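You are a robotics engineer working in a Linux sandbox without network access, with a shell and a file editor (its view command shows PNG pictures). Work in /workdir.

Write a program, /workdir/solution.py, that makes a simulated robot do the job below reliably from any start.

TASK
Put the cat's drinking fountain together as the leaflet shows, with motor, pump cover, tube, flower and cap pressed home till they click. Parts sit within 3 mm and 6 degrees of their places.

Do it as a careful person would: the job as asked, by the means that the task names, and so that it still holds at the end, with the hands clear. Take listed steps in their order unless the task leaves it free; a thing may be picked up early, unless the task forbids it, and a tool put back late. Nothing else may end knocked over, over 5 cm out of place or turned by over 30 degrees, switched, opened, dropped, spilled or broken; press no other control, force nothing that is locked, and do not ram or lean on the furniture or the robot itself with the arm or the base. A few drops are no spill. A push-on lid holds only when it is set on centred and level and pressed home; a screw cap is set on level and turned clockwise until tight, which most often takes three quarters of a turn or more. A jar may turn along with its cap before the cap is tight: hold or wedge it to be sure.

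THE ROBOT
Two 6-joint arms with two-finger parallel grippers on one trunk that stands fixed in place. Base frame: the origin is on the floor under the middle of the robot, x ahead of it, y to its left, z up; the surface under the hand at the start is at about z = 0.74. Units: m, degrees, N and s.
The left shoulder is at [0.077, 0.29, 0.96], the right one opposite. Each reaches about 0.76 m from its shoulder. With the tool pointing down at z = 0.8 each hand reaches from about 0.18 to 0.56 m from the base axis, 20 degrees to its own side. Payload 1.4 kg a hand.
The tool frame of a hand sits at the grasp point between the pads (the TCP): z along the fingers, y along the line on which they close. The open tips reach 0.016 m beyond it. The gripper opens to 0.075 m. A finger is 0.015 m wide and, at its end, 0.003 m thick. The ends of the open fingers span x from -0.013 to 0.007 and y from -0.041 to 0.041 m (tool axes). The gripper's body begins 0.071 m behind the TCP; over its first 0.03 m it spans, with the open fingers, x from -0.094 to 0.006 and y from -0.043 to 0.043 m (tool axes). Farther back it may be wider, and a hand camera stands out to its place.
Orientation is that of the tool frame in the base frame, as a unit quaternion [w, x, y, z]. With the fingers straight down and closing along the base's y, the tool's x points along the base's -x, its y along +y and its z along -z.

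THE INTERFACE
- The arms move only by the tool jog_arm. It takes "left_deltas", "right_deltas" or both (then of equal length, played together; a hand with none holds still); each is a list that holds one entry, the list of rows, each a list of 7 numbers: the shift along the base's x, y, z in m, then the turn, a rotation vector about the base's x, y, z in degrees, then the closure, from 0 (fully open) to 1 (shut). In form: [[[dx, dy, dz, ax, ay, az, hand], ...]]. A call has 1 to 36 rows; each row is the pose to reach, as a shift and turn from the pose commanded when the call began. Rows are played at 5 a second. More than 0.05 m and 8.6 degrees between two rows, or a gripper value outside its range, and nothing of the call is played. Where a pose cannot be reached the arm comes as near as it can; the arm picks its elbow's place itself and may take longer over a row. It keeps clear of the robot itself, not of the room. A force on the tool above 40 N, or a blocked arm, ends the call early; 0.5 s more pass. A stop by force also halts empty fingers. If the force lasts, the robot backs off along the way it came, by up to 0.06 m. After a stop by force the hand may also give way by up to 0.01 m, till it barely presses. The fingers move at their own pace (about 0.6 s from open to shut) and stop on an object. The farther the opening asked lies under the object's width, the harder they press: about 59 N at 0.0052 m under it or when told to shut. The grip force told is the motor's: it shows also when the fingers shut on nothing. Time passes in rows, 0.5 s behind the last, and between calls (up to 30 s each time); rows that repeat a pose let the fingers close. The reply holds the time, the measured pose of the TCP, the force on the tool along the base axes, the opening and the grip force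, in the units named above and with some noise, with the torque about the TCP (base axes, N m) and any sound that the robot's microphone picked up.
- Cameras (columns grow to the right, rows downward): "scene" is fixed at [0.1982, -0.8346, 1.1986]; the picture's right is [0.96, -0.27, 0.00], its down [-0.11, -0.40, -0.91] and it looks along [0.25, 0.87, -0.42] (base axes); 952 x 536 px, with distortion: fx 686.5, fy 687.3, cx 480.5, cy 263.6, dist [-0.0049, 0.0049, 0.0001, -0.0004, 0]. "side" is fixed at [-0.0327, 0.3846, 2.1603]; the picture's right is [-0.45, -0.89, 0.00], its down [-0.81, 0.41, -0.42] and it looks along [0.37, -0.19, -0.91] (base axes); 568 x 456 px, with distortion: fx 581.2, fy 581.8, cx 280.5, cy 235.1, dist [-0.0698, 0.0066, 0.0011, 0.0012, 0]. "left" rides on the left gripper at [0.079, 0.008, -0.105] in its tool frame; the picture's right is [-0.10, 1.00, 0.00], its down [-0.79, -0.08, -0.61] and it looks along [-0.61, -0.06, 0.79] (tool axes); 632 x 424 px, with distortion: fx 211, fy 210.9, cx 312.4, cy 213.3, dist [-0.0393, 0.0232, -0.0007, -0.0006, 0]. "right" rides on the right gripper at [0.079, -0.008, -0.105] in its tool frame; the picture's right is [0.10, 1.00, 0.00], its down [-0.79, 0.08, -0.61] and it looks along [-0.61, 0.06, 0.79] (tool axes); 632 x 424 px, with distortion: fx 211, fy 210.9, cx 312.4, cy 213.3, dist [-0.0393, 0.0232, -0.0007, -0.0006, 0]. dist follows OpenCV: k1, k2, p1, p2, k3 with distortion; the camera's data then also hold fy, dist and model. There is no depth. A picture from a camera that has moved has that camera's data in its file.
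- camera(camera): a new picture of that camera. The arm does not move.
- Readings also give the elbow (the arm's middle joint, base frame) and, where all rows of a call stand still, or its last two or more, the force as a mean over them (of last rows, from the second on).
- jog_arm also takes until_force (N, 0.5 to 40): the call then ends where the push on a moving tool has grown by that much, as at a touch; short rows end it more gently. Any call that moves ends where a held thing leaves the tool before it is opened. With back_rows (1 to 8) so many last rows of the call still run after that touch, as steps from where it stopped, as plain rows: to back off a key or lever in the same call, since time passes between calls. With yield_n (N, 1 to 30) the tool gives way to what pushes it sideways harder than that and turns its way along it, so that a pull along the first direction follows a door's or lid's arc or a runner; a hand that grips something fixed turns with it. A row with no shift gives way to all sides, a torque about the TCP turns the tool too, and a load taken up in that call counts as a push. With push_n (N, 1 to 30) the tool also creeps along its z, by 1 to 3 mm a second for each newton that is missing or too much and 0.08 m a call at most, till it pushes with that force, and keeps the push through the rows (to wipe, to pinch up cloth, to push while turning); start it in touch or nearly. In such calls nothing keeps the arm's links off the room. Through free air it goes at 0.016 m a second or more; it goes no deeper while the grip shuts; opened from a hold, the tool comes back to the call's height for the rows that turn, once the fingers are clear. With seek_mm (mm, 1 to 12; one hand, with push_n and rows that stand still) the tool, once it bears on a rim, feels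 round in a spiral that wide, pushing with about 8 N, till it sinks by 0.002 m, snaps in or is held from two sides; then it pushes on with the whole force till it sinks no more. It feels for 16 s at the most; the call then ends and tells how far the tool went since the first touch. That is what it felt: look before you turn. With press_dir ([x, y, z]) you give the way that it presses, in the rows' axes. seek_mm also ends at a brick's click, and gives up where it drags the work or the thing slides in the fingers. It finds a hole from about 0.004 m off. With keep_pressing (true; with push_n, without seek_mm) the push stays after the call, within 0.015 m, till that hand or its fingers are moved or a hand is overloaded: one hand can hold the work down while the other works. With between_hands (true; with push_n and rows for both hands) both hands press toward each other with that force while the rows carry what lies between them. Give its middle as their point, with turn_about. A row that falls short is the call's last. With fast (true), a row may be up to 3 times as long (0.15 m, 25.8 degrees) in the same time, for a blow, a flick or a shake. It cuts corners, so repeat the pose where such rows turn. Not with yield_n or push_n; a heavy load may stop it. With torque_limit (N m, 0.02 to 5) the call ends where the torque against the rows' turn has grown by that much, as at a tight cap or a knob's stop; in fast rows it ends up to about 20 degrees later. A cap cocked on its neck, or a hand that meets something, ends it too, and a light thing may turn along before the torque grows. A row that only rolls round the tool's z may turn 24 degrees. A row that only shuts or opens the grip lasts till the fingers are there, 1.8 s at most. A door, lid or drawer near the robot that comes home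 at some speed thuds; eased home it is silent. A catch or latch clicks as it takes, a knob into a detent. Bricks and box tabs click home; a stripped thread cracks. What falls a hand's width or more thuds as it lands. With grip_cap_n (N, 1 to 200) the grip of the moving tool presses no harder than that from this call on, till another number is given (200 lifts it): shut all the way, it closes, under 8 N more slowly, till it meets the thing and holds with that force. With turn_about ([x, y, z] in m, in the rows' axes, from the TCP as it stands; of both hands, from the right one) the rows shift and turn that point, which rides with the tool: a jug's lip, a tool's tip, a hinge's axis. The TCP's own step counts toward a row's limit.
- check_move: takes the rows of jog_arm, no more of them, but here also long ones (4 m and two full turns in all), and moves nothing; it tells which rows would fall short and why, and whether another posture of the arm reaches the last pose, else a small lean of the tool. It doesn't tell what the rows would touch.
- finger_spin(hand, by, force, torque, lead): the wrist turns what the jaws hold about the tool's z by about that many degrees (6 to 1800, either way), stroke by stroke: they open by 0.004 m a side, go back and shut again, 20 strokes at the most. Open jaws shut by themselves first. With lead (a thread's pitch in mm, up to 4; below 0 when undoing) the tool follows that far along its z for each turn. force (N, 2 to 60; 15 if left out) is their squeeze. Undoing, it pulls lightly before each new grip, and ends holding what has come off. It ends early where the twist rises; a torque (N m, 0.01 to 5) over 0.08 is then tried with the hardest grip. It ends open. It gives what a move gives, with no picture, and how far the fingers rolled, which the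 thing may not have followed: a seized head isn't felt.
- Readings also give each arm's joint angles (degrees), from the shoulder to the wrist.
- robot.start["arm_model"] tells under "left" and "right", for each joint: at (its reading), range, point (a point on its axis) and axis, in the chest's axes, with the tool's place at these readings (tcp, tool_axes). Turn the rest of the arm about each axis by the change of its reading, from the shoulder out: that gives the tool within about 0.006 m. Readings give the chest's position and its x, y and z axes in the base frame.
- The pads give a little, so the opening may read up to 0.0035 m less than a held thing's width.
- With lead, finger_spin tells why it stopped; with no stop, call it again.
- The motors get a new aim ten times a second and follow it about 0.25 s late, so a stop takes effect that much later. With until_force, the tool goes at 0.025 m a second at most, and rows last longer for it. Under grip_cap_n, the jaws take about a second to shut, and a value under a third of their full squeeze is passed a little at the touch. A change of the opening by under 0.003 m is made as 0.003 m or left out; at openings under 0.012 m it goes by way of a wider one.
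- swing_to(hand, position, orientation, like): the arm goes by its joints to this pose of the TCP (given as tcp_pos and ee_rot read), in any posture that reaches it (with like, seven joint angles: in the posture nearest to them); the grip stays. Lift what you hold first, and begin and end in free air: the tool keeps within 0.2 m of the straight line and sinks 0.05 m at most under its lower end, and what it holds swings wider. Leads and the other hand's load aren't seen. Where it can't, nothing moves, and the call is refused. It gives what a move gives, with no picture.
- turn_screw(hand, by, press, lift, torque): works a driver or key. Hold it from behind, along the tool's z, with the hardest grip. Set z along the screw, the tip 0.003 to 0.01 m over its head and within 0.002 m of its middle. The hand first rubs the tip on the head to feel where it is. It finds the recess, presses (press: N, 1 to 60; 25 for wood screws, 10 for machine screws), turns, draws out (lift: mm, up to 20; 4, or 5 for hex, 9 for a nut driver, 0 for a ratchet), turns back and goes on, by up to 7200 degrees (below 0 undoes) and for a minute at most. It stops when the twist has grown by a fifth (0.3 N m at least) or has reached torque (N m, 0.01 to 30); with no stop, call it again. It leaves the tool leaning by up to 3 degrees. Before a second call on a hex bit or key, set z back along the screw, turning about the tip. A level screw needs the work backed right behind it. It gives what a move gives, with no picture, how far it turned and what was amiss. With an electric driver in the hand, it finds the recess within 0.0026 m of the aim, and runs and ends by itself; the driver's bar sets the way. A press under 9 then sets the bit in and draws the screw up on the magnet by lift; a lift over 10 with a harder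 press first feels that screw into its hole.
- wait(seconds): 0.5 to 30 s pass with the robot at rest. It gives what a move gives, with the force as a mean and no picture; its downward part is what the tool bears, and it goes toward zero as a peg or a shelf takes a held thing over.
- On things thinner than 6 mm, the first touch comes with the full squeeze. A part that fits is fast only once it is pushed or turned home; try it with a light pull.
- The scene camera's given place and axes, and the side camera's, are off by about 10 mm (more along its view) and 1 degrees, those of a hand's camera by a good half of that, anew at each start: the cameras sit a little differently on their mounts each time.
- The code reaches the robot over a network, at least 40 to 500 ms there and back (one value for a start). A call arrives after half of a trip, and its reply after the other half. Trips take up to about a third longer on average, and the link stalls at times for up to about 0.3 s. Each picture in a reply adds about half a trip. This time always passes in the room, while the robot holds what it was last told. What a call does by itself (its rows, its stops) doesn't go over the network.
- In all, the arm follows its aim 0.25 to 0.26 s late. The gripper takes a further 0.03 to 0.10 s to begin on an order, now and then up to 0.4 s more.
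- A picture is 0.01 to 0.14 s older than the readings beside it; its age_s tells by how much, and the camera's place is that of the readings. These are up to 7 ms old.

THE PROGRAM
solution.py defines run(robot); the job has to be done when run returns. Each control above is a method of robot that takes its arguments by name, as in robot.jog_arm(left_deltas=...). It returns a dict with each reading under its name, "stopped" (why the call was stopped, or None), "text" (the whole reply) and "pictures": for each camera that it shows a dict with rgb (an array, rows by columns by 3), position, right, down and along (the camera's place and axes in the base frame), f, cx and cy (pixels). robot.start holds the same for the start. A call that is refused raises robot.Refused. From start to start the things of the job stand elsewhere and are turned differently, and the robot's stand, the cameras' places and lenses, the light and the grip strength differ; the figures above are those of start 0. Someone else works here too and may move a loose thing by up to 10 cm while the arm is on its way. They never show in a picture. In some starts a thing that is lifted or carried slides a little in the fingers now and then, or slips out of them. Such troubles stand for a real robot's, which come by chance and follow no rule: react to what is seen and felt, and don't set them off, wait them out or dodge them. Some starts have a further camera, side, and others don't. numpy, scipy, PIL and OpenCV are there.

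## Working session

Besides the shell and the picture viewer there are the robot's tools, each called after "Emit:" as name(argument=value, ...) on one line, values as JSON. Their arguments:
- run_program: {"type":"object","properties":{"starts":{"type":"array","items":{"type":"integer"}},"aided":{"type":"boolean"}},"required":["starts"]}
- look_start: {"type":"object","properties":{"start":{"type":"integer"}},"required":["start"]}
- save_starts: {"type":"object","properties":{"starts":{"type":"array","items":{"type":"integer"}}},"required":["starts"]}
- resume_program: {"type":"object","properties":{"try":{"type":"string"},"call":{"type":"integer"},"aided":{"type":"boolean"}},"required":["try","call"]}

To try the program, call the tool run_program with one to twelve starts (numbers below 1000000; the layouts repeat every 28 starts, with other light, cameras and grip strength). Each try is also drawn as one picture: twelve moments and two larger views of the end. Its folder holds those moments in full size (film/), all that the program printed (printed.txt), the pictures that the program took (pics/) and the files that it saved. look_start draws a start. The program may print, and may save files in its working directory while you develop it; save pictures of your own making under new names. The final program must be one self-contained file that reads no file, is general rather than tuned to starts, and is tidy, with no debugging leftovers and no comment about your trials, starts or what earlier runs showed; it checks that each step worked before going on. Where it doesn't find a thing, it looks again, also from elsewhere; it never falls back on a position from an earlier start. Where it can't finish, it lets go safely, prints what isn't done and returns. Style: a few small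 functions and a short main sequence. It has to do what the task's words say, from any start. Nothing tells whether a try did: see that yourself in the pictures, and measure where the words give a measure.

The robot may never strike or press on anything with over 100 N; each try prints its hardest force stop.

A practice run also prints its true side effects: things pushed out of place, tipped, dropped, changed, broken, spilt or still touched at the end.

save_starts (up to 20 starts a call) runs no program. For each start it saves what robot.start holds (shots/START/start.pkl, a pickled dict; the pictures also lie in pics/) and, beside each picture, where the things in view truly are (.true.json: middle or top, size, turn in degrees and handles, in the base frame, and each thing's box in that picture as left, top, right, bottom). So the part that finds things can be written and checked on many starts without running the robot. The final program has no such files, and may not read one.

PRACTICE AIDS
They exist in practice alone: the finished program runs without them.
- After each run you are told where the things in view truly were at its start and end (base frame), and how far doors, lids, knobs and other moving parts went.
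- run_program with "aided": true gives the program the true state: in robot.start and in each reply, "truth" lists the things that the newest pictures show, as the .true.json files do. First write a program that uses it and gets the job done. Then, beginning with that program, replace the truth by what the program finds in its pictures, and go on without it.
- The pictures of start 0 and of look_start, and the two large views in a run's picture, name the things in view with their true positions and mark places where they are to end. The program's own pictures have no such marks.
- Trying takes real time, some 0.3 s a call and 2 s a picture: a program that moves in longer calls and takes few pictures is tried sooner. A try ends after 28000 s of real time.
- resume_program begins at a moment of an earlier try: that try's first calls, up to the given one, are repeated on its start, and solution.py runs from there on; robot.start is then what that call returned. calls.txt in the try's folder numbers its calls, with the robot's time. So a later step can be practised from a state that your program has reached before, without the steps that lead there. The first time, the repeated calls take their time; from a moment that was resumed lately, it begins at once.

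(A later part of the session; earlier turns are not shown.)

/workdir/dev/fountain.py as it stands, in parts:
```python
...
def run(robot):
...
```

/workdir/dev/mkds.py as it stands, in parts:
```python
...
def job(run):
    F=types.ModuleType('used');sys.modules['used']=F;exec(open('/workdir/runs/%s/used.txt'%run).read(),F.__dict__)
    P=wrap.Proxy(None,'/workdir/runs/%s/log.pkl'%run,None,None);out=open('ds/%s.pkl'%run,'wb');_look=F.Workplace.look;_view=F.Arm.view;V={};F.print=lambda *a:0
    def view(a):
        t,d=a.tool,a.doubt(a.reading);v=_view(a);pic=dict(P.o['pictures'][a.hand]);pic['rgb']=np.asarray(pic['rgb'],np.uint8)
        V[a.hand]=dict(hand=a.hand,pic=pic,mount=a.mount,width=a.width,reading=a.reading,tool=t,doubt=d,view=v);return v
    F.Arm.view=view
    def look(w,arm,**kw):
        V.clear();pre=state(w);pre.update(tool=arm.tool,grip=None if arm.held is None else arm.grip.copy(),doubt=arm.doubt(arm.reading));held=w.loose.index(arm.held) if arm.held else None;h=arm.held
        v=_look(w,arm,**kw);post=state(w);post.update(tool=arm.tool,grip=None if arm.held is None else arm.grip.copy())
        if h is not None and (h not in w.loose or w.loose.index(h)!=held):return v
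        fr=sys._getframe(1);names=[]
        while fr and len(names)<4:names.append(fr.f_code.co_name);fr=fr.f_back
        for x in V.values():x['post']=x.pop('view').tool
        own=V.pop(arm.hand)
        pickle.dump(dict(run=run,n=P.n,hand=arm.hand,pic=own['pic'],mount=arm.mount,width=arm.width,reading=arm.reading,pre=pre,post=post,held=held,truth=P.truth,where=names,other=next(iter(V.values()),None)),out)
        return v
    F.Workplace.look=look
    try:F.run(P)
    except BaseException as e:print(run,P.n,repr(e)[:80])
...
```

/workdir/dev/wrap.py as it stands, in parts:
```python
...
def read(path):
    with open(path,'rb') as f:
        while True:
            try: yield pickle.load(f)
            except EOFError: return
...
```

Emit:
run_program(starts=[57,45,46,47], aided=true)

```text
start 57: the program ran to its end; ended at 808 s after 371 calls; force stops 0; side effects: fountain rotor is still touched; fountain filter2 is still touched; picture: runs/032_start57/film.png
truly, at the start (base frame, m): fountain basin middle [0.591, -0.098, 0.775], turned -86.0 degrees; pump rotor middle [0.466, 0.194, 0.754], turned 13.0 degrees; pump sleeve middle [0.546, 0.046, 0.756], turned -98.0 degrees; level float middle [0.458, -0.404, 0.749], turned 106.0 degrees; mineral cartridge middle [0.451, -0.139, 0.761], turned 44.0 degrees; filter holder middle [0.595, 0.19, 0.753], turned -90.0 degrees; carbon filter middle [0.528, -0.262, 0.748], turned -79.0 degrees; carbon filter middle [0.462, -0.299, 0.748], turned 75.0 degrees; carbon filter middle [0.662, -0.256, 0.748], turned -154.0 degrees; carbon filter middle [0.636, 0.054, 0.748], turned 6.0 degrees; drinking dish middle [0.605, -0.39, 0.757], turned -93.0 degrees; pump motor middle [0.447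, 0.076, 0.755], turned -152.0 degrees; pump cover middle [0.453, -0.048, 0.757], turned -61.0 degrees; riser tube middle [0.463, 0.301, 0.752], turned -4.0 degrees; flower spout middle [0.463, -0.492, 0.753], turned 137.0 degrees; bubbler cap middle [0.461, -0.224, 0.748], turned -98.0 degrees
truly, at the end (base frame, m): 
upset rotor the left hand met something
fountain.Trouble: the rotor lies badly in the fingers
calls 371 real 586 cpu 53

start 45: the program ran to its end; ended at 1170 s after 478 calls; force stops 0; side effects: none; picture: runs/032_start45/film.png
truly, at the start (base frame, m): fountain basin middle [0.485, -0.021, 0.775], turned -103.0 degrees; pump rotor middle [0.335, 0.355, 0.754], turned 19.0 degrees; pump sleeve middle [0.368, 0.445, 0.756], turned 7.0 degrees; level float middle [0.38, -0.238, 0.749], turned -53.0 degrees; mineral cartridge middle [0.327, -0.184, 0.761], turned -19.0 degrees; filter holder middle [0.582, 0.345, 0.753], turned -68.0 degrees; carbon filter middle [0.322, -0.055, 0.748], turned -71.0 degrees; carbon filter middle [0.49, -0.193, 0.748], turned -172.0 degrees; carbon filter middle [0.552, -0.238, 0.748], turned 171.0 degrees; carbon filter middle [0.433, 0.192, 0.748], turned -155.0 degrees; drinking dish middle [0.567, -0.362, 0.757], turned -4.0 degrees; pump motor middle [0.347, 0.051, 0.755], turned -104.0 degrees; pump cover middle [0.338, 0.238, 0.757], turned 46.0 degrees; riser tube middle [0.337, 0.138, 0.752], turned 107.0 degrees; flower spout middle [0.365, -0.346, 0.753], turned 123.0 degrees; bubbler cap middle [0.344, -0.129, 0.748], turned -147.0 degrees
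truly, at the end (base frame, m): fountain basin middle [0.485, -0.021, 0.775], turned -103.0 degrees; pump rotor middle [0.375, -0.049, 0.75], turned 137.0 degrees; pump sleeve middle [0.368, 0.445, 0.756], turned 7.0 degrees; level float middle [0.313, -0.246, 0.753], turned 0.0 degrees; mineral cartridge middle [0.319, 0.242, 0.754], turned 150.0 degrees; filter holder middle [0.582, 0.345, 0.753], turned -68.0 degrees; carbon filter middle [0.309, 0.03, 0.761], turned 150.0 degrees; carbon filter middle [0.49, -0.193, 0.748], turned -172.0 degrees; carbon filter middle [0.552, -0.238, 0.748], turned 171.0 degrees; carbon filter middle [0.433, 0.192, 0.748], turned -155.0 degrees; drinking dish middle [0.567, -0.362, 0.757], turned -4.0 degrees; pump motor middle [0.524, 0.58, 0.755], turned -155.0 degrees; pump cover middle [0.352, 0.548, 0.756], turned 133.0 degrees; riser tube middle [0.337, 0.138, 0.752], turned 107.0 degrees; flower spout middle [0.356, -0.098, 0.753], turned -164.0 degrees; bubbler cap middle [0.427, -0.496, 0.748], turned -131.0 degrees
calls 478 real 800 cpu 58

start 46: the program ran to its end; ended at 892 s after 384 calls; force stops 0; side effects: fountain riser on the floor; fountain foam is still touched; picture: runs/032_start46/film.png
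truly, at the start (base frame, m): fountain basin middle [0.527, -0.088, 0.775], turned -91.0 degrees; pump rotor middle [0.376, 0.074, 0.754], turned 111.0 degrees; pump sleeve middle [0.446, 0.054, 0.756], turned -117.0 degrees; level float middle [0.395, -0.239, 0.749], turned 9.0 degrees; mineral cartridge middle [0.452, -0.255, 0.761], turned -177.0 degrees; filter holder middle [0.547, 0.258, 0.753], turned -81.0 degrees; carbon filter middle [0.438, -0.546, 0.748], turned 163.0 degrees; carbon filter middle [0.385, -0.041, 0.748], turned 100.0 degrees; carbon filter middle [0.56, -0.303, 0.748], turned -74.0 degrees; carbon filter middle [0.573, -0.23, 0.748], turned -156.0 degrees; drinking dish middle [0.635, -0.455, 0.757], turned -158.0 degrees; pump motor middle [0.371, -0.147, 0.755], turned -35.0 degrees; pump cover middle [0.4, 0.333, 0.757], turned -148.0 degrees; riser tube middle [0.365, 0.178, 0.752], turned 99.0 degrees; flower spout middle [0.373, -0.367, 0.753], turned 82.0 degrees; bubbler cap middle [0.408, -0.445, 0.748], turned 143.0 degrees
truly, at the end (base frame, m): fountain basin middle [0.527, -0.088, 0.775], turned -91.0 degrees; pump rotor middle [0.498, 0.295, 0.753], turned -124.0 degrees; pump sleeve middle [0.382, 0.145, 0.778], turned -174.0 degrees; level float middle [0.395, -0.239, 0.749], turned 9.0 degrees; mineral cartridge middle [0.496, -0.309, 0.754], turned -90.0 degrees; filter holder middle [0.539, 0.265, 0.753], turned -82.0 degrees; carbon filter middle [0.438, -0.546, 0.748], turned 163.0 degrees; carbon filter middle [0.387, -0.132, 0.761], turned 180.0 degrees; carbon filter middle [0.56, -0.303, 0.748], turned -74.0 degrees; carbon filter middle [0.573, -0.23, 0.748], turned -156.0 degrees; drinking dish middle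 [0.635, -0.455, 0.757], turned -158.0 degrees; pump motor middle [0.405, 0.221, 0.755], turned 0.0 degrees; pump cover middle [0.4, 0.333, 0.757], turned -148.0 degrees; riser tube middle [0.368, 0.307, 0.012], turned 133.0 degrees; flower spout middle [0.414, -0.325, 0.759], turned 60.0 degrees; bubbler cap middle [0.49, -0.496, 0.751], turned -66.0 degrees
upset cap something has been moved
upset rotor no way to tip
upset sleeve the left hand met something
fountain.Trouble: the sleeve lies badly in the fingers
calls 384 real 623 cpu 54

start 47: the program ran to its end; ended at 1076 s after 508 calls; force stops 0; side effects: none; picture: runs/032_start47/film.png
truly, at the start (base frame, m): fountain basin middle [0.445, 0.089, 0.775], turned -4.0 degrees; pump rotor middle [0.371, 0.234, 0.754], turned -170.0 degrees; pump sleeve middle [0.438, 0.402, 0.756], turned -19.0 degrees; level float middle [0.424, -0.116, 0.749], turned 100.0 degrees; mineral cartridge middle [0.414, -0.032, 0.761], turned -8.0 degrees; filter holder middle [0.582, 0.445, 0.753], turned -80.0 degrees; carbon filter middle [0.287, 0.078, 0.748], turned 94.0 degrees; carbon filter middle [0.554, -0.127, 0.748], turned -6.0 degrees; carbon filter middle [0.534, -0.041, 0.748], turned 85.0 degrees; carbon filter middle [0.31, -0.049, 0.748], turned 37.0 degrees; drinking dish middle [0.618, -0.317, 0.757], turned 148.0 degrees; pump motor middle [0.434, 0.244, 0.755], turned -6.0 degrees; pump cover middle [0.529, 0.218, 0.757], turned 18.0 degrees; riser tube middle [0.382, 0.503, 0.752], turned -115.0 degrees; flower spout middle [0.417, -0.323, 0.753], turned 77.0 degrees; bubbler cap middle [0.361, -0.201, 0.748], turned 173.0 degrees
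truly, at the end (base frame, m): fountain basin middle [0.445, 0.089, 0.775], turned -4.0 degrees; pump rotor middle [0.549, 0.235, 0.75], turned 154.0 degrees; pump sleeve middle [0.49, 0.626, 0.768], turned -63.0 degrees; level float middle [0.304, -0.109, 0.749], turned -165.0 degrees; mineral cartridge middle [0.313, -0.253, 0.754], turned -1.0 degrees; filter holder middle [0.582, 0.445, 0.753], turned -80.0 degrees; carbon filter middle [0.537, 0.319, 0.76], turned -91.0 degrees; carbon filter middle [0.554, -0.127, 0.748], turned -6.0 degrees; carbon filter middle [0.534, -0.041, 0.748], turned 85.0 degrees; carbon filter middle [0.31, -0.049, 0.748], turned 37.0 degrees; drinking dish middle [0.618, -0.317, 0.757], turned 148.0 degrees; pump motor middle [0.471, -0.273, 0.755], turned -107.0 degrees; pump cover middle [0.371, -0.082, 0.756], turned -59.0 degrees; riser tube middle [0.382, 0.503, 0.752], turned -115.0 degrees; flower spout middle [0.302, -0.18, 0.753], turned 106.0 degrees; bubbler cap middle [0.314, 0.247, 0.748], turned 167.0 degrees
calls 508 real 752 cpu 63
```

```bash
cd /workdir/dev; for s in 57 45 46 47; do echo == $s; grep "PICK\|PUT_DOWN\|TROUBLE\|LOSE\|follow\|heard\|LET_GO" ../runs/032_start$s/trace.txt | cut -c1-125; done | head -150; cat mv.py | head -20
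```

```text
== 57
#26   follow rotor [465.8 196.2 754.5] -> [465.8 196.2 754.5] False true off [ 0.2 -2.2 -0.5]
#26 PICK  right cap[ 458.8 -224.2  747.7] [ 2.3 -4.  21.5]
#36 PUT_DOWN  right [ 490.6 -615.8  758.5]
#62 PICK  right cap[ 482.9 -607.6  750.8] [-10.6   0.   14.4]
#72 PUT_DOWN  right [ 406.7 -356.1  750.8]
#86 PICK  right cap[ 398.6 -359.3  750.8] [-10.3   0.    4.7]
#96 PUT_DOWN  right [ 486.3 -557.3  766.2]
#120 PICK  left motor[445.7  75.8 755. ] [-7.3  4.2 26.9]
#131   follow sleeve [545.6  45.9 755.9] -> [545.6  45.9 755.9] False true off [0.4 0.1 0.1]
#131   follow rotor [464.6 194.5 754.6] -> [464.6 194.5 754.6] False true off [ 1.4 -0.5 -0.6]
#134 PUT_DOWN  left [428.  158.7 767.3]
#155   follow basin [588.7 -98.3 774.6] -> [588.7 -98.3 774.6] False true off [2.3 0.3 0.4]
#161 PICK  left motor[426.9 144.  759.8] [-9.2 -2.5  9.2]
#170   follow basin [ 586.  -102.9  774.6] -> [ 586.  -102.9  774.6] False true off [5.  4.9 0.4]
#176 PUT_DOWN  left [402.6  92.4 781.8]
#189   follow motor [401.   86.5 755. ] -> [401.   86.5 755. ] False true off [ 1.  -0.5  9. ]
#193   follow motor [401.   86.5 755. ] -> [393.1  73.2 755. ] True true off [ 8.9 12.8  9. ]
#202 PICK  left pump cover[450.7 -48.6 757.1] [-5.5  5.5 23.6]
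#213 PUT_DOWN  left [400.  244.6 767.4]
#239 PICK  left pump cover[398.9 227.2 759.9] [-10.5  -2.8  11.1]
#251 PUT_DOWN  left [411.3 514.5 777.4]
#263   follow pump cover [398.6 506.2 756.8] -> [398.6 506.2 756.8] False true off [  54.4 -554.2    0.2]
#266   follow pump cover [398.6 506.2 756.8] -> [398.6 506.2 756.8] False true off [  54.4 -554.2    0.2]
#272   follow pump cover [397.7 502.3 756.8] -> [397.7 502.3 756.8] False true off [  55.3 -550.3    0.2]
#275 PICK  right filter[ 461.6 -303.6  748.4] [ 1.2  4.5 24. ]
#287 PUT_DOWN  right [432.1 151.1 768.1]
#289   follow tube [462.2 303.7 751.9] -> [462.2 303.7 751.9] False true off [ 0.8 -2.7  0.1]
#300   follow rotor [465.6 196.1 754.5] -> [465.6 196.1 754.5] False true off [ 0.4 -2.1 -0.5]
#300   follow filter [429.2 143.4 760.6] -> [429.2 143.4 760.6] False true off [206.8 -89.4 -12.6]
#305   follow pump cover [397.6 499.9 756.8] -> [397.6 499.9 756.8] False true off [  55.4 -547.9    0.2]
#305   follow filter [429.2 143.4 760.6] -> [429.2 143.4 760.6] False true off [206.8 -89.4 -12.6]
#308   follow basin [588.8 -96.3 774.3] -> [588.8 -96.3 774.3] False true off [ 2.2 -1.7  0.7]
#308   follow filter [429.2 143.4 760.6] -> [429.2 143.4 760.6] False true off [206.8 -89.4 -12.6]
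#311   follow filter [429.2 143.4 760.6] -> [429.2 143.4 760.6] False true off [206.8 -89.4 -12.6]
#311 LOSE filter [429.2 143.4 760.6] true off [206.8 -89.4 -12.6]
#314 PICK  right flower[ 463.  -493.7  753.3] [-5.   5.  36.1]
#326 PUT_DOWN  right [ 389.8 -248.   758.7]
#338   follow flower [ 399.2 -248.5  758.8] -> [ 399.2 -248.5  758.8] False true off [  63.8 -243.5   -5.8]
#341   follow flower [ 399.2 -248.5  758.8] -> [ 399.2 -248.5  758.8] False true off [  63.8 -243.5   -5.8]
#344   follow flower [ 399.2 -248.5  758.8] -> [ 399.2 -248.5  758.8] False true off [  63.8 -243.5   -5.8]
#347   follow flower [ 399.2 -248.5  758.8] -> [ 399.2 -248.5  758.8] False true off [  63.8 -243.5   -5.8]
#347 LOSE flower [ 399.2 -248.5  758.8] true off [  63.8 -243.5   -5.8]
#350 PICK  left rotor[465.  195.5 754.5] [-0.  -1.9 36.8]
#363 PUT_DOWN  left [494.9 109.7 753.2]
#370 TROUBLE Blocked the left hand met something
#370 LET_GO  left
#371 TROUBLE Trouble the rotor lies badly in the fingers
== 45
#26 PICK  right cap[ 343.4 -129.1  747.7] [ 4.  -2.3 21.5]
#37 PUT_DOWN  right [ 435.6 -276.   758.5]
#53   follow float [ 380.3 -237.8  749.4] -> [ 430.3 -214.6  749. ] True true off [-0.3  0.6  0. ]
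#62 PICK  right cap[ 425.3 -275.9  750.8] [-10.8   0.   13.2]
#72 PUT_DOWN  right [ 323.8 -276.   750.8]
#86 PICK  right cap[ 315.8 -270.1  750.8] [-10.3   0.    4.7]
#96 PUT_DOWN  right [ 430.3 -501.3  766.2]
#121 PICK  left motor[347.6  51.  755. ] [-1.2 -4.5 29. ]
#133 PUT_DOWN  left [524.7 108.7 767.3]
#158 PICK  left motor[507.7 118.3 759.7] [-10.8   0.   20.7]
#168 PUT_DOWN  left [329.  515.5 759.8]
#182 PICK  left motor[316.  507.3 759.8] [-10.6   0.   13.7]
#192 PUT_DOWN  left [544.4 594.6 781.8]
#217 PICK  left pump cover[339.5 239.  756.9] [ 3.3 -3.3 25. ]
#227 PUT_DOWN  left [386.4 572.3 767.4]
#240   follow pump cover [372.2 564.1 759.9] -> [372.2 564.1 759.9] False true off [-20.2 -16.1  -3.9]
#244   follow pump cover [372.2 564.1 759.9] -> [372.2 564.1 759.9] False true off [-20.2 -16.1  -3.9]
#247   follow pump cover [372.2 564.1 759.9] -> [372.2 564.1 759.9] False true off [-20.2 -16.1  -3.9]
#250   follow pump cover [372.2 564.1 759.9] -> [372.2 564.1 759.9] False true off [-20.2 -16.1  -3.9]
#250 LOSE pump cover [372.2 564.1 759.9] true off [-20.2 -16.1  -3.9]
#253 PICK  left filter[324.1 -53.7 748.5] [-4.2  7.3 21.9]
#264 PUT_DOWN  left [320.1  39.1 768.1]
#278   follow filter [315.9  32.  760.6] -> [315.9  32.  760.6] False true off [-6.9 -2.   0.4]
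#291 PICK  right flower[ 365.9 -347.1  753. ] [ 1.7 -1.  36.8]
#302 PUT_DOWN  right [ 352.9 -102.9  758.7]
#314   follow flower [ 344.7 -107.5  758.8] -> [ 344.7 -107.5  758.8] False true off [11.3  9.5 -5.8]
#317   follow flower [ 344.7 -107.5  758.8] -> [ 344.7 -107.5  758.8] False true off [11.3  9.5 -5.8]
#320   follow flower [ 344.7 -107.5  758.8] -> [ 344.7 -107.5  758.8] False true off [11.3  9.5 -5.8]
#323   follow flower [ 344.7 -107.5  758.8] -> [ 344.7 -107.5  758.8] False true off [11.3  9.5 -5.8]
#323 LOSE flower [ 344.7 -107.5  758.8] true off [11.3  9.5 -5.8]
#326 PICK  left rotor[337.5 355.4 754.5] [ 3.6 -1.  37.1]
#337 PUT_DOWN  left [350.3 -62.9 753.2]
#351   follow rotor [344.8 -52.3 750.3] -> [344.8 -52.3 750.3] False true off [30.2  3.3 -0.3]
#356   follow rotor [344.8 -52.3 750.3] -> [344.8 -52.3 750.3] False true off [30.2  3.3 -0.3]
#359   follow rotor [344.8 -52.3 750.3] -> [344.8 -52.3 750.3] False true off [30.2  3.3 -0.3]
#362   follow rotor [344.8 -52.3 750.3] -> [344.8 -52.3 750.3] False true off [30.2  3.3 -0.3]
#362 LOSE rotor [344.8 -52.3 750.3] true off [30.2  3.3 -0.3]
#365 PICK  right cartridge[ 327.6 -183.9  760.9] [ 3.3 -1.9 49.1]
#377 PUT_DOWN  right [326.3 245.8 761.6]
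#380   follow filter holder [585.8 348.3 753.2] -> [585.8 348.3 753.2] False true off [-3.8 -3.3 -0.2]
#380   follow tube [337.6 137.4 752. ] -> [337.6 137.4 752. ] False true off [-0.6  0.6 -0. ]
#380   follow filter [433.9 192.7 748.2] -> [433.9 192.7 748.2] False true off [-0.9 -0.7 -0.2]
#380   follow sleeve [369.6 446.9 756.1] -> [369.6 446.9 756.1] False true off [-1.6 -1.9 -0.1]
#382   follow filter holder [585.8 348.3 753.2] -> [585.8 348.3 753.2] False true off [-3.8 -3.3 -0.2]
#382   follow tube [337.6 137.4 752. ] -> [337.6 137.4 752. ] False true off [-0.6  0.6 -0. ]
#382   follow filter [433.9 192.7 748.2] -> [433.9 192.7 748.2] False true off [-0.9 -0.7 -0.2]
#382   follow sleeve [369.6 446.9 756.1] -> [369.6 446.9 756.1] False true off [-1.6 -1.9 -0.1]
#384   follow filter holder [585.8 348.3 753.2] -> [585.8 348.3 753.2] False true off [-3.8 -3.3 -0.2]
#384   follow tube [337.6 137.4 752. ] -> [337.6 137.4 752. ] False true off [-0.6  0.6 -0. ]
#384   follow filter [433.9 192.7 748.2] -> [433.9 192.7 748.2] False true off [-0.9 -0.7 -0.2]
#384   follow sleeve [369.6 446.9 756.1] -> [369.6 446.9 756.1] False true off [-1.6 -1.9 -0.1]
#396   follow filter holder [585.8 348.3 753.2] -> [585.8 348.3 753.2] False true off [-3.8 -3.3 -0.2]
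#396 LOSE filter holder [585.8 348.3 753.2] true off [-3.8 -3.3 -0.2]
#396   follow cartridge [320.4 237.2 754. ] -> [320.4 237.2 754. ] False true off [-1.4  4.8  0. ]
#396   follow tube [337.6 137.4 752. ] -> [337.6 137.4 752. ] False true off [-0.6  0.6 -0. ]
#396 LOSE tube [337.6 137.4 752. ] true off [-0.6  0.6 -0. ]
#396   follow filter [433.9 192.7 748.2] -> [433.9 192.7 748.2] False true off [-0.9 -0.7 -0.2]
#396 LOSE filter [433.9 192.7 748.2] true off [-0.9 -0.7 -0.2]
#396   follow sleeve [369.6 446.9 756.1] -> [369.6 446.9 756.1] False true off [-1.6 -1.9 -0.1]
#396 LOSE sleeve [369.6 446.9 756.1] true off [-1.6 -1.9 -0.1]
#410 PICK  right float[ 429.8 -213.6  749.1] [-8.1 -2.2 22.9]
#422 PUT_DOWN  right [ 316.  -256.8  760.5]
== 46
#26 PICK  right cap[ 402.3 -443.9  747.8] [ 1.2 -4.5 21.5]
#36 PUT_DOWN  right [ 518.6 -559.8  758.5]
#61 PICK  right cap[ 512.9 -548.5  750.8] [-10.6   0.   14.4]
#64   follow cap [ 512.9 -548.5  750.8] -> [ 483.3 -496.3  750.8] True true off [6.7 0.3 0.2]
#64 TROUBLE Moved something has been moved
#76 PICK  right motor[ 364.4 -145.6  755. ] [ 0.   5.5 28.9]
#89 PUT_DOWN  right [ 524.7 -591.3  767.3]
#115   follow filter [ 568.  -228.5  748.3] -> [ 568.  -228.5  748.3] False true off [ 5.  -1.5 -0.3]
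#115 PICK  right motor[ 516.9 -576.3  759.6] [-10.6   0.   21.9]
#132 PUT_DOWN  right [ 359.  -276.   759.8]
#147 PICK  right motor[ 344.6 -284.3  759.7] [-10.    2.7  12.2]
#158 PUT_DOWN  right [402.6 232.4 781.8]
#161   follow pump cover [395.2 336.1 757. ] -> [395.2 336.1 757. ] False true off [ 4.8 -3.1  0. ]
#161   follow tube [359.5 180.3 751.6] -> [359.5 180.3 751.6] False true off [ 5.5 -2.3  0.4]
#161   follow filter holder [542.  262.  753.4] -> [542.  262.  753.4] False true off [ 5.  -4.  -0.4]
#163   follow pump cover [395.2 336.1 757. ] -> [395.2 336.1 757. ] False true off [ 4.8 -3.1  0. ]
#163   follow tube [359.5 180.3 751.6] -> [359.5 180.3 751.6] False true off [ 5.5 -2.3  0.4]
#163   follow filter holder [542.  262.  753.4] -> [542.  262.  753.4] False true off [ 5.  -4.  -0.4]
#165   follow pump cover [395.2 336.1 757. ] -> [395.2 336.1 757. ] False true off [ 4.8 -3.1  0. ]
#165   follow tube [359.5 180.3 751.6] -> [359.5 180.3 751.6] False true off [ 5.5 -2.3  0.4]
#165   follow filter holder [542.  262.  753.4] -> [542.  262.  753.4] False true off [ 5.  -4.  -0.4]
#175   follow motor [402.4 234.1 755. ] -> [402.4 234.1 755. ] False true off [  2.6 -13.1   0. ]
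#175   follow pump cover [395.2 336.1 757. ] -> [395.2 336.1 757. ] False true off [ 4.8 -3.1  0. ]
#175 LOSE pump cover [395.2 336.1 757. ] true off [ 4.8 -3.1  0. ]
#175   follow tube [359.5 180.3 751.6] -> [359.5 180.3 751.6] False true off [ 5.5 -2.3  0.4]
#175 LOSE tube [359.5 180.3 751.6] true off [ 5.5 -2.3  0.4]
#175   follow filter holder [542.  262.  753.4] -> [542.  262.  753.4] False true off [ 5.  -4.  -0.4]
#175 LOSE filter holder [542.  262.  753.4] true off [ 5.  -4.  -0.4]
#180   follow motor [402.4 234.1 755. ] -> [399.8 222.7 755. ] True true off [ 5.2 -1.7  0. ]
#189 PICK  right filter[379.5 -39.8 748.3] [-6.  -6.  21.9]
#194   follow motor [399.8 223.4 755. ] -> [399.8 223.4 755. ] False true off [ 5.2 -2.4 -0. ]
#194   follow sleeve [441.1  55.8 755.8] -> [441.1  55.8 755.8] False true off [ 4.9 -1.8  0.2]
#194   follow rotor [370.9  75.6 754.5] -> [370.9  75.6 754.5] False true off [ 5.1 -1.6 -0.5]
#196   follow rotor [370.9  75.6 754.5] -> [370.9  75.6 754.5] False true off [ 5.1 -1.6 -0.5]
#203 PUT_DOWN  right [ 372.  -144.2  768.1]
#229 PICK  right flower[ 365.7 -365.1  753.5] [ 2.5 -1.4 37. ]
#245 PUT_DOWN  right [ 438.2 -304.   758.7]
#258   follow flower [ 427.8 -304.8  758.8] -> [ 427.8 -304.8  758.8] False true off [22.2 -1.2 -5.8]
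# when things that are not held move: mv.py RUN
import sys,wrap,numpy as np,re
run=sys.argv[1];last={};T=open('../runs/%s/trace.txt'%run).read().split('\n')
for n,(name,kw,o) in enumerate(wrap.read('/workdir/runs/%s/log.pkl'%run)):
    for u in o.get('truth') or []:
        if 'carbon' in u['name'] or u['name'] not in wrap.NAMES:continue
        c=1000*np.array(u['centre']);k=u['name']
        if k in last:
            m,c0,t0=last[k];held=min(np.linalg.norm(1000*np.array(L[h+'_tcp_pos'])-c) for h in('left','right'))<45 if 'left_tcp_pos' not in o else min(np.linalg.norm(1000*np.array(o[h+'_tcp_pos'])-c) for h in('left','right'))<45
            if (np.linalg.norm(c-c0)>3 or abs(u['tilt']-t0)>8) and c[2]<775 and c0[2]<775 and not held:print(k,m,'->',n,c0,c,t0,u['tilt'])
        last[k]=(n,c,u['tilt'])
    if 'left_tcp_pos' in o:L=o
```

```bash
cd /workdir/dev; ./q 032_start57 349 372 150; echo; grep "PICK\|PUT_DOWN\|TROUBLE\|LOSE\|heard\|LET_GO" ../runs/032_start46/trace.txt | tail -14 | cut -c1-150; python mv.py 032_start46 | cut -c1-120
```

```text
#349 r set_fingers [368.9 -251.2 937.2] L[-0.1 0. -0.1] F -0.6 w 74.6 
#350 @r [0.1 -0.1 0.2 -0.1 0.1 0.1] basi 272/82
#350 NEXT_MOVE rotor[465. 195.5 754.5] False
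#350 plan left lean -10 r 419 joints [23. 56. 72. 59. 98. -50.] to [494.9 109.7 753.2] False
#350 PICK left rotor[465. 195.5 754.5] [-0. -1.9 36.8]
#351 r travel [305.8 -416.1 971.7] L[-1.3 2. -1.8] F -0.2 w 74.6 
#352 l travel [465.1 192.3 809.3] L[0.3 1.3 2.] F 0.1 w 74.8 
#353 l set_fingers [466.2 191.5 809.6] L[-1.1 0.8 -0.3] F 0.3 w 38.8 
#354 @l [-0.1 -1.8 -0.1 0.1 -0. -0.] roto 89/67
#355 l steer [465.3 194.8 802.3] L[-0.9 -0. -0.9] F 0.4 w 38.8 
#356 @l [-0.3 -0.2 -0.3 0.2 0.1 0.] 
#357 l steer [466. 194.4 777.] L[-1.3 -0.4 -1.1] F 0.8 w 38.8 
#358 @l [0.3 0.9 0.3 0.1 0.1 0.] roto 91/69
#359 l steer [465.6 193.8 776.6] L[-1.5 -0.6 -0.9] F 0.7 w 38.8 
#360 @l [0. 1. -0.3 0.1 -0.1 0.] 
#361 l set_fingers [465.6 194.6 776.4] L[-1.4 -0.5 -1.] F 0.1 w 22.0 
#362 l pick [465.6 194.6 794.7] L[-1.5 -0.4 0.7] F -1.1 w 22.0 e[-1.1 -0.7 -19.5] f18.4/0 t0.2/0
#363 @l [0. -1. -0.2 0. 0.1 0.1] h0.49 e[-1.2 0.4 -19.2] f18.1/0 t0.3/0 
#363 PUT_DOWN left [494.9 109.7 753.2]
#364 l travel [465.7 123.8 826.2] L[0.4 0.8 1.1] F -1.0 w 22.0 e[-17.7 79.6 -61.4] f67.6/0 t60.0/0
#365 @l [-1.7 1.3 -1. -0.1 0.3 0.] h0.64 e[-17.9 80.5 -60.2] f66.2/0 t59.7/0 basi 128/77 moto 116/67
#366 l steer [468.7 126.1 798.1] L[-1.1 -0.8 -1.1] F 0.6 w 22.0 e[-22.7 79.5 -33.2] f39.3/0 t60.0/0
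#367 @l [-1. -1.5 0.3 0. -0. -0.1] h0.82 e[-22.1 83.2 -33.] f38.9/0 t59.3/0 basi 130/65 moto 119/66
#368 l steer [470.2 123.5 782.2] L[-4.4 1.5 -4.8] F 2.8 w 22.0 e[-24.7 84.7 -17.2] f23.4/0 t60.7/0
#369 l steer [469.9 122.5 782.] L[-7.4 4.8 -8.4] F 3.8 w 22.0 e[-24.5 85.7 -17.3] f23.7/0 t61.5/0
#370 l relax [476. 119. 781.] L[-6.1 3.5 -7.4] F 2.2 w 22.0 e[-30.6 89.2 -16.2] f22.5/0 t61.1/0
#370 TROUBLE Blocked the left hand met something
#370 LET_GO left
#371 l let_go [476.1 119. 781.] L[-6.2 3.5 -7.4] F 2.2 w 22.0 e[-30.7 89.2 -16.2] f22.6/0 t61.2/0
#371 TROUBLE Trouble the rotor lies badly in the fingers

#203 PUT_DOWN  right [ 372.  -144.2  768.1]
#229 PICK  right flower[ 365.7 -365.1  753.5] [ 2.5 -1.4 37. ]
#245 PUT_DOWN  right [ 438.2 -304.   758.7]
#267 LOSE flower [ 427.8 -304.8  758.8] true off [22.2 -1.2 -5.8]
#270 PICK  left rotor[369.5  76.2 754.6] [-0.  -1.9 36.8]
#282 PUT_DOWN  left [496.6 284.  753.2]
#326 PICK  right cartridge[ 444.3 -254.1  760.8] [ 2.3 -4.  49. ]
#337 PUT_DOWN  right [ 504.5 -304.   761.6]
#363 PICK  left sleeve[439.8  54.8 756.1] [-7.3  4.2 31.9]
#375 PUT_DOWN  left [372.  159.7 775.3]
#383 TROUBLE Blocked the left hand met something
#383 LET_GO  left
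#384    jog l let_go [373.8 133.9 788.8] lag [ 0.4 -1.7 -2.1] F 0.5 w 54.5 relerr [-3.2 -2.4 -0.9] foot 34.2/-1 tilt 77.0/77 heard: thud, thud
#384 TROUBLE Trouble the sleeve lies badly in the fingers
bubbler cap 61 -> 62 [ 518. -549.  751.] [ 490. -496.  751.] 90 90
flower spout 255 -> 256 [ 434. -306.  764.] [ 450. -306.  753.] 48 0
filter holder 299 -> 300 [546. 258. 753.] [545. 263. 754.] 0 0
filter holder 300 -> 301 [545. 263. 754.] [539. 265. 753.] 0 0
mineral cartridge 348 -> 349 [ 493. -305.  763.] [ 496. -309.  754.] 77 90
flower spout 348 -> 349 [ 450. -306.  758.] [ 413. -323.  759.] 27 47
riser tube 380 -> 381 [365. 178. 752.] [368. 179. 751.] 94 94
riser tube 382 -> 383 [368. 179. 751.] [270. 176. 505.] 94 37
riser tube 383 -> 384 [270. 176. 505.] [368. 307.  12.] 37 94
```

```bash
cd /workdir/dev; ./q 032_start45 374 397 150 | grep -v follow; python - <<'E'
import wrap,cv2,numpy as np
def pics(run,ns):
    out=[]
    for n,(c,kw,o) in enumerate(wrap.read('../runs/%s/log.pkl'%run)):
        if n in ns and c=='camera':
            im=np.asarray(o['pictures'][kw['camera']]['rgb'],np.uint8)[::-1,::-1,::-1].copy();cv2.putText(im,'%s %d'%(run[-2:],n),(4,18),0,.6,(255,255,0));out.append(im)
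    return out
ims=pics('032_start45',(380,384))+pics('032_start46',(161,165))+pics('032_start57',range(364,371))[-2:]
ims+=[ims[0]*0]*(6-len(ims))
cv2.imwrite('../v/a.png',np.vstack([np.hstack(ims[i:i+2]) for i in (0,2,4)]))
E
```

```text
#374 @r [-0.4 0.1 0.6 0.1 -0.1 0.1] basi 270/91
#375 r set_fingers [329.2 -185.7 788.7] L[-1.2 -1.2 -0.1] F 0.1 w 26.5 
#376 r pick [329.2 -186.8 808.4] L[-1.1 -0.1 0.2] F -1.4 w 26.5 e[1.1 0.8 -0.7] f19.7/19 t0.1/0
#377 @r [0.3 0.2 -0.1 -0. -0. -0.] h0.84 e[1.6 0.6 -0.8] f19.8/20 t0.4/0 basi 346/84
#377 PUT_DOWN right [326.3 245.8 761.6]
#379 r travel [302.3 203.3 826.9] L[0.1 1.6 -0.4] F 0.8 w 26.5 e[-2.7 -6.5 -10.7] f73.0/49 t77.3/76
#380 @r [0. -0. -0. -0. 0. -0.] h0.93 e[-2.8 -6.8 -10.6] f73.0/49 t77.3/76 
#381 r steer [304. 205.2 798.8] L[-0.5 -0.7 1.1] F 0.8 w 26.5 e[-4.4 -7.9 -10.8] f45.2/20 t77.7/77
#382 @r [-0. -0. -0. -0. 0. -0.] h0.94 e[-4.4 -8. -10.8] f45.3/20 t77.9/77 
#383 r steer [303.6 204.5 781.7] L[-0.5 -0.7 0.5] F 0.9 w 26.5 e[-4.1 -7.2 -10.7] f28.3/4 t78.0/77
#384 @r [-0. -0. -0. -0. 0. 0.] h0.95 e[-4.1 -7.3 -10.7] f28.3/4 t78.1/77 
#384 SINK right 21.645159030236528 3
#385 r sink [303.2 204.4 777.8] L[-0.1 -0.7 1.] F 0.3 w 26.5 e[-3.6 -8.2 -10.8] f24.4/0 t78.0/77
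#386 r sink [303.8 205.6 776.6] L[-0.8 -1.9 -0.2] F 1.5 w 26.5 e[-3.4 -8.4 -10.8] f23.5/-1 t78.4/77
#387 r sink [304.7 206.2 776.1] L[-1.7 -2.6 -2.1] F 2.1 w 26.5 e[-4.3 -8.1 -10.4] f23.2/-1 t78.7/78
#388 r sink [304.9 207.5 775.7] L[-2. -4. -4.1] F 2.2 w 26.5 e[-3.4 -7.5 -10.3] f23.3/-1 t79.3/78
#389 r sink [305.9 209.3 774.8] L[-3.1 -5.9 -5.5] F 3.0 w 26.5 e[-3.5 -7.4 -9.7] f22.9/-1 t79.9/79
#390 r sink [306.8 210.3 774.4] L[-4. -7.1 -7.5] F 3.5 w 26.5 e[-3.4 -7.4 -10.5] f22.9/-1 t80.3/79
#391 r sink [307.4 211.5 774.] L[-4.7 -8.4 -9.5] F 3.8 w 26.5 e[-4. -7.7 -10.3] f22.9/-1 t80.8/80
#392 r sink [307.5 213.1 773.5] L[-4.8 -10. -11.4] F 3.9 w 26.5 e[-3.2 -7.3 -10.] f22.7/-1 t81.2/80
#393 r relax [311.6 223.4 773.4] L[-4.2 -10.4 -11.3] F 3.7 w 26.5 e[-2.2 -7.7 -10.2] f23.0/-1 t81.6/81
#393 RELEASE right 44
#394 r set_fingers [310.3 220. 768.6] L[-2.7 -6.7 -6.7] F 2.6 w 44.4 e[-2.8 -1.1 -7.6] f17.0/-2 t80.2/90
#395 r release [308.6 216.1 781.8] L[-0.9 -2.5 1.7] F -1.5 w 44.4 
#396 LOSE filter holder [585.8 348.3 753.2] true off [-3.8 -3.3 -0.2]
#396 LOSE tube [337.6 137.4 752.] true off [-0.6 0.6 -0.]
#396 LOSE filter [433.9 192.7 748.2] true off [-0.9 -0.7 -0.2]
#396 LOSE sleeve [369.6 446.9 756.1] true off [-1.6 -1.9 -0.1]
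#396 @r [0. 0. -0. -0. 0. 0.] 
```

View /workdir/v/a.png

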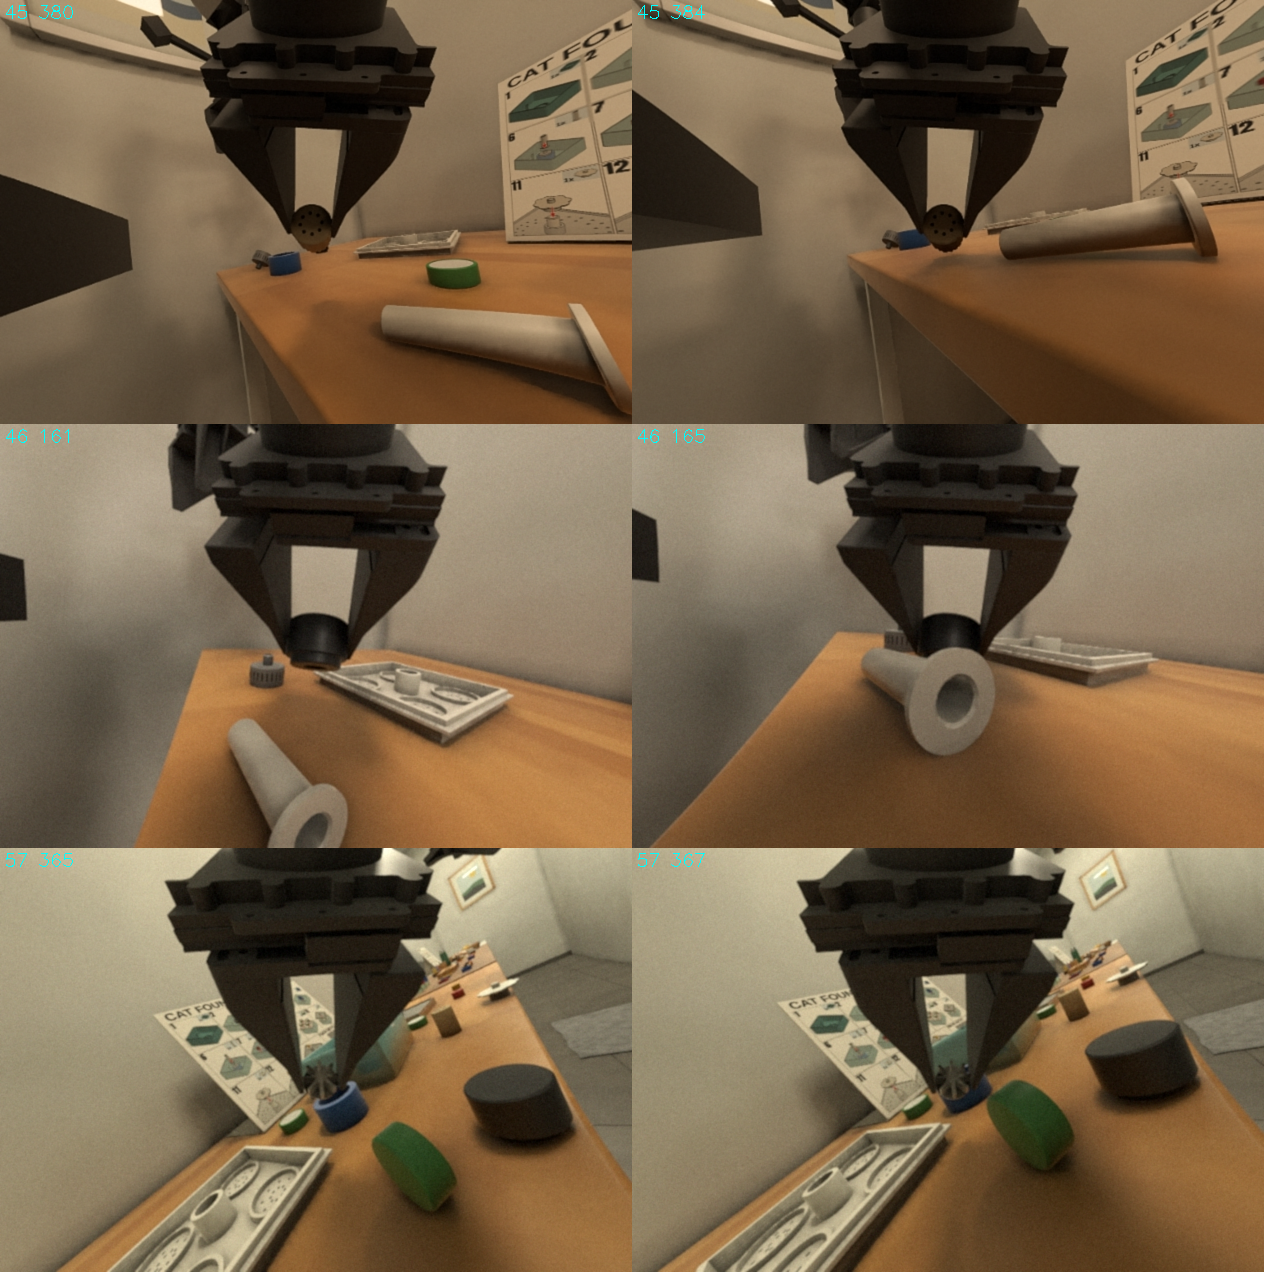

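```bash
cd /workdir/dev; sed -i "s/    try:F.run(P)/    try:__import__('exp').gather(F,P) if run[:3]=='032' else F.run(P)/" mkds.py; timeout 570 python mkds.py 032_start57 032_start45 032_start46 032_start47; ls -la ds | tail -30; cat dsl.py | head -40
```

```text
upset rotor the left hand met something
032_start57 371 Trouble('the rotor lies badly in the fingers')
upset cap something has been moved
upset rotor no way to tip
upset sleeve the left hand met something
032_start46 384 Trouble('the sleeve lies badly in the fingers')
-rw-r--r-- 1 agent agent 233360684 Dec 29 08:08 022_start10.pkl
-rw-r--r-- 1 agent agent 206521355 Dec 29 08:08 022_start3.pkl
-rw-r--r-- 1 agent agent 170698926 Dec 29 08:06 022_start4.pkl
-rw-r--r-- 1 agent agent 196700907 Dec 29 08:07 022_start5.pkl
-rw-r--r-- 1 agent agent 286217411 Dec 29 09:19 024_start29.pkl
-rw-r--r-- 1 agent agent 422825347 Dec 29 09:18 024_start37.pkl
-rw-r--r-- 1 agent agent 205661369 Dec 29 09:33 024_start4.pkl
-rw-r--r-- 1 agent agent 212945978 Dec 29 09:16 024_start42.pkl
-rw-r--r-- 1 agent agent 367541306 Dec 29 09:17 024_start44.pkl
-rw-r--r-- 1 agent agent 271558603 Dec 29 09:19 024_start49.pkl
-rw-r--r-- 1 agent agent 253665961 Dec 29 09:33 024_start54.pkl
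-rw-r--r-- 1 agent agent 106541302 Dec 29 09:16 024_start55.pkl
-rw-r--r-- 1 agent agent 229173242 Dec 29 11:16 027_start55.pkl
-rw-r--r-- 1 agent agent  78042712 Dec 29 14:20 032_start45.pkl
-rw-r--r-- 1 agent agent  62575915 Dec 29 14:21 032_start46.pkl
-rw-r--r-- 1 agent agent  78871790 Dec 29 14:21 032_start47.pkl
-rw-r--r-- 1 agent agent  65059920 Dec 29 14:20 032_start57.pkl
-rw-r--r-- 1 agent agent   9971810 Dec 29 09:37 sv_021_start12.pk
-rw-r--r-- 1 agent agent   9971810 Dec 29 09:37 sv_021_start8.pk
-rw-r--r-- 1 agent agent   9971810 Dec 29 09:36 sv_022_start10.pk
-rw-r--r-- 1 agent agent   9971810 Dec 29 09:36 sv_022_start3.pk
-rw-r--r-- 1 agent agent   9971810 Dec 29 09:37 sv_022_start5.pk
-rw-r--r-- 1 agent agent   9971968 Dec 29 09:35 sv_024_start29.pk
-rw-r--r-- 1 agent agent   9971810 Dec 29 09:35 sv_024_start37.pk
-rw-r--r-- 1 agent agent   9971810 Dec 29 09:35 sv_024_start4.pk
-rw-r--r-- 1 agent agent   9971810 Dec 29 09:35 sv_024_start42.pk
-rw-r--r-- 1 agent agent   9971810 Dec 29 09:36 sv_024_start44.pk
-rw-r--r-- 1 agent agent   9971810 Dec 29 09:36 sv_024_start49.pk
-rw-r--r-- 1 agent agent   9971810 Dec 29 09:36 sv_024_start54.pk
-rw-r--r-- 1 agent agent   9972120 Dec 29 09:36 sv_024_start55.pk
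from lab import *
import wrap
KINDS={k.name:k for k in NAMES.values()}
def looks(*runs):
    for f in sorted(glob.glob('ds/*.pkl')):
        if runs and not any(r in f for r in runs): continue
        for e in wrap.read(f):
            if e['run']=='015_start19' and e['n']>760: break
            yield e
def things_of(st): return [Thing(KINDS[n],p.copy()) for n,p in st['f']],[Thing(KINDS[n],p.copy()) for n,p in st['l']]
def true_of(e,t):
    c=[u for u in e['truth'] if NAMES.get(u['name']) is t.kind]
    u=min(c,key=lambda u:norm(1000*np.array(u['centre'])-t.middle)) if c else None
    return u if u and norm(1000*np.array(u['centre'])-t.middle)<15 else None
def anchored(e):
    """view and things placed by the truth"""
    f,l=things_of(e['post']);v=View(e['pic'],e['post']['tool'].copy(),e['mount'],e['width']);held=None if e['held'] is None else l[e['held']]
    if held:held.pose=v.tool@e['post']['grip']
    out=[];offs=[]
    for t in f+l:
        u=true_of(e,t)
        if not u or (u['tilt']>3 and t is not held):continue
        if t.lying: continue
        c=1000*np.array(u['centre']);d=c-t.middle
        if u['tilt']==0 and t is not held and t in l: d[2]=TABLE-t.pose[2,3]
        if t in f and t.kind is not BASIN: d[2]=TABLE+t.kind.home-t.pose[2,3]
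        if t.kind is BASIN:d[2]=TABLE-t.pose[2,3]
        offs.append((norm(t.middle-v.eye),d));t.pose=shifted(t.pose,d)
        if t.kind.square:
            dy=(u['yaw']-angle_of(t.pose[1,0],t.pose[0,0])+45)%90-45;t.pose=t.pose@turn('z',dy)
        out.append(t)
    if offs:v.tool=shifted(v.tool,min(offs,key=lambda o:o[0])[1])
    return v,out,held,f+l
def ids(t,eye):
    n=[len(rim_points(r,eye)[0]) for r in t.kind.rims]+[len(flank_points(s,eye)[0]) for s in t.kind.solids]
    return np.repeat(np.arange(len(n)),n)
```

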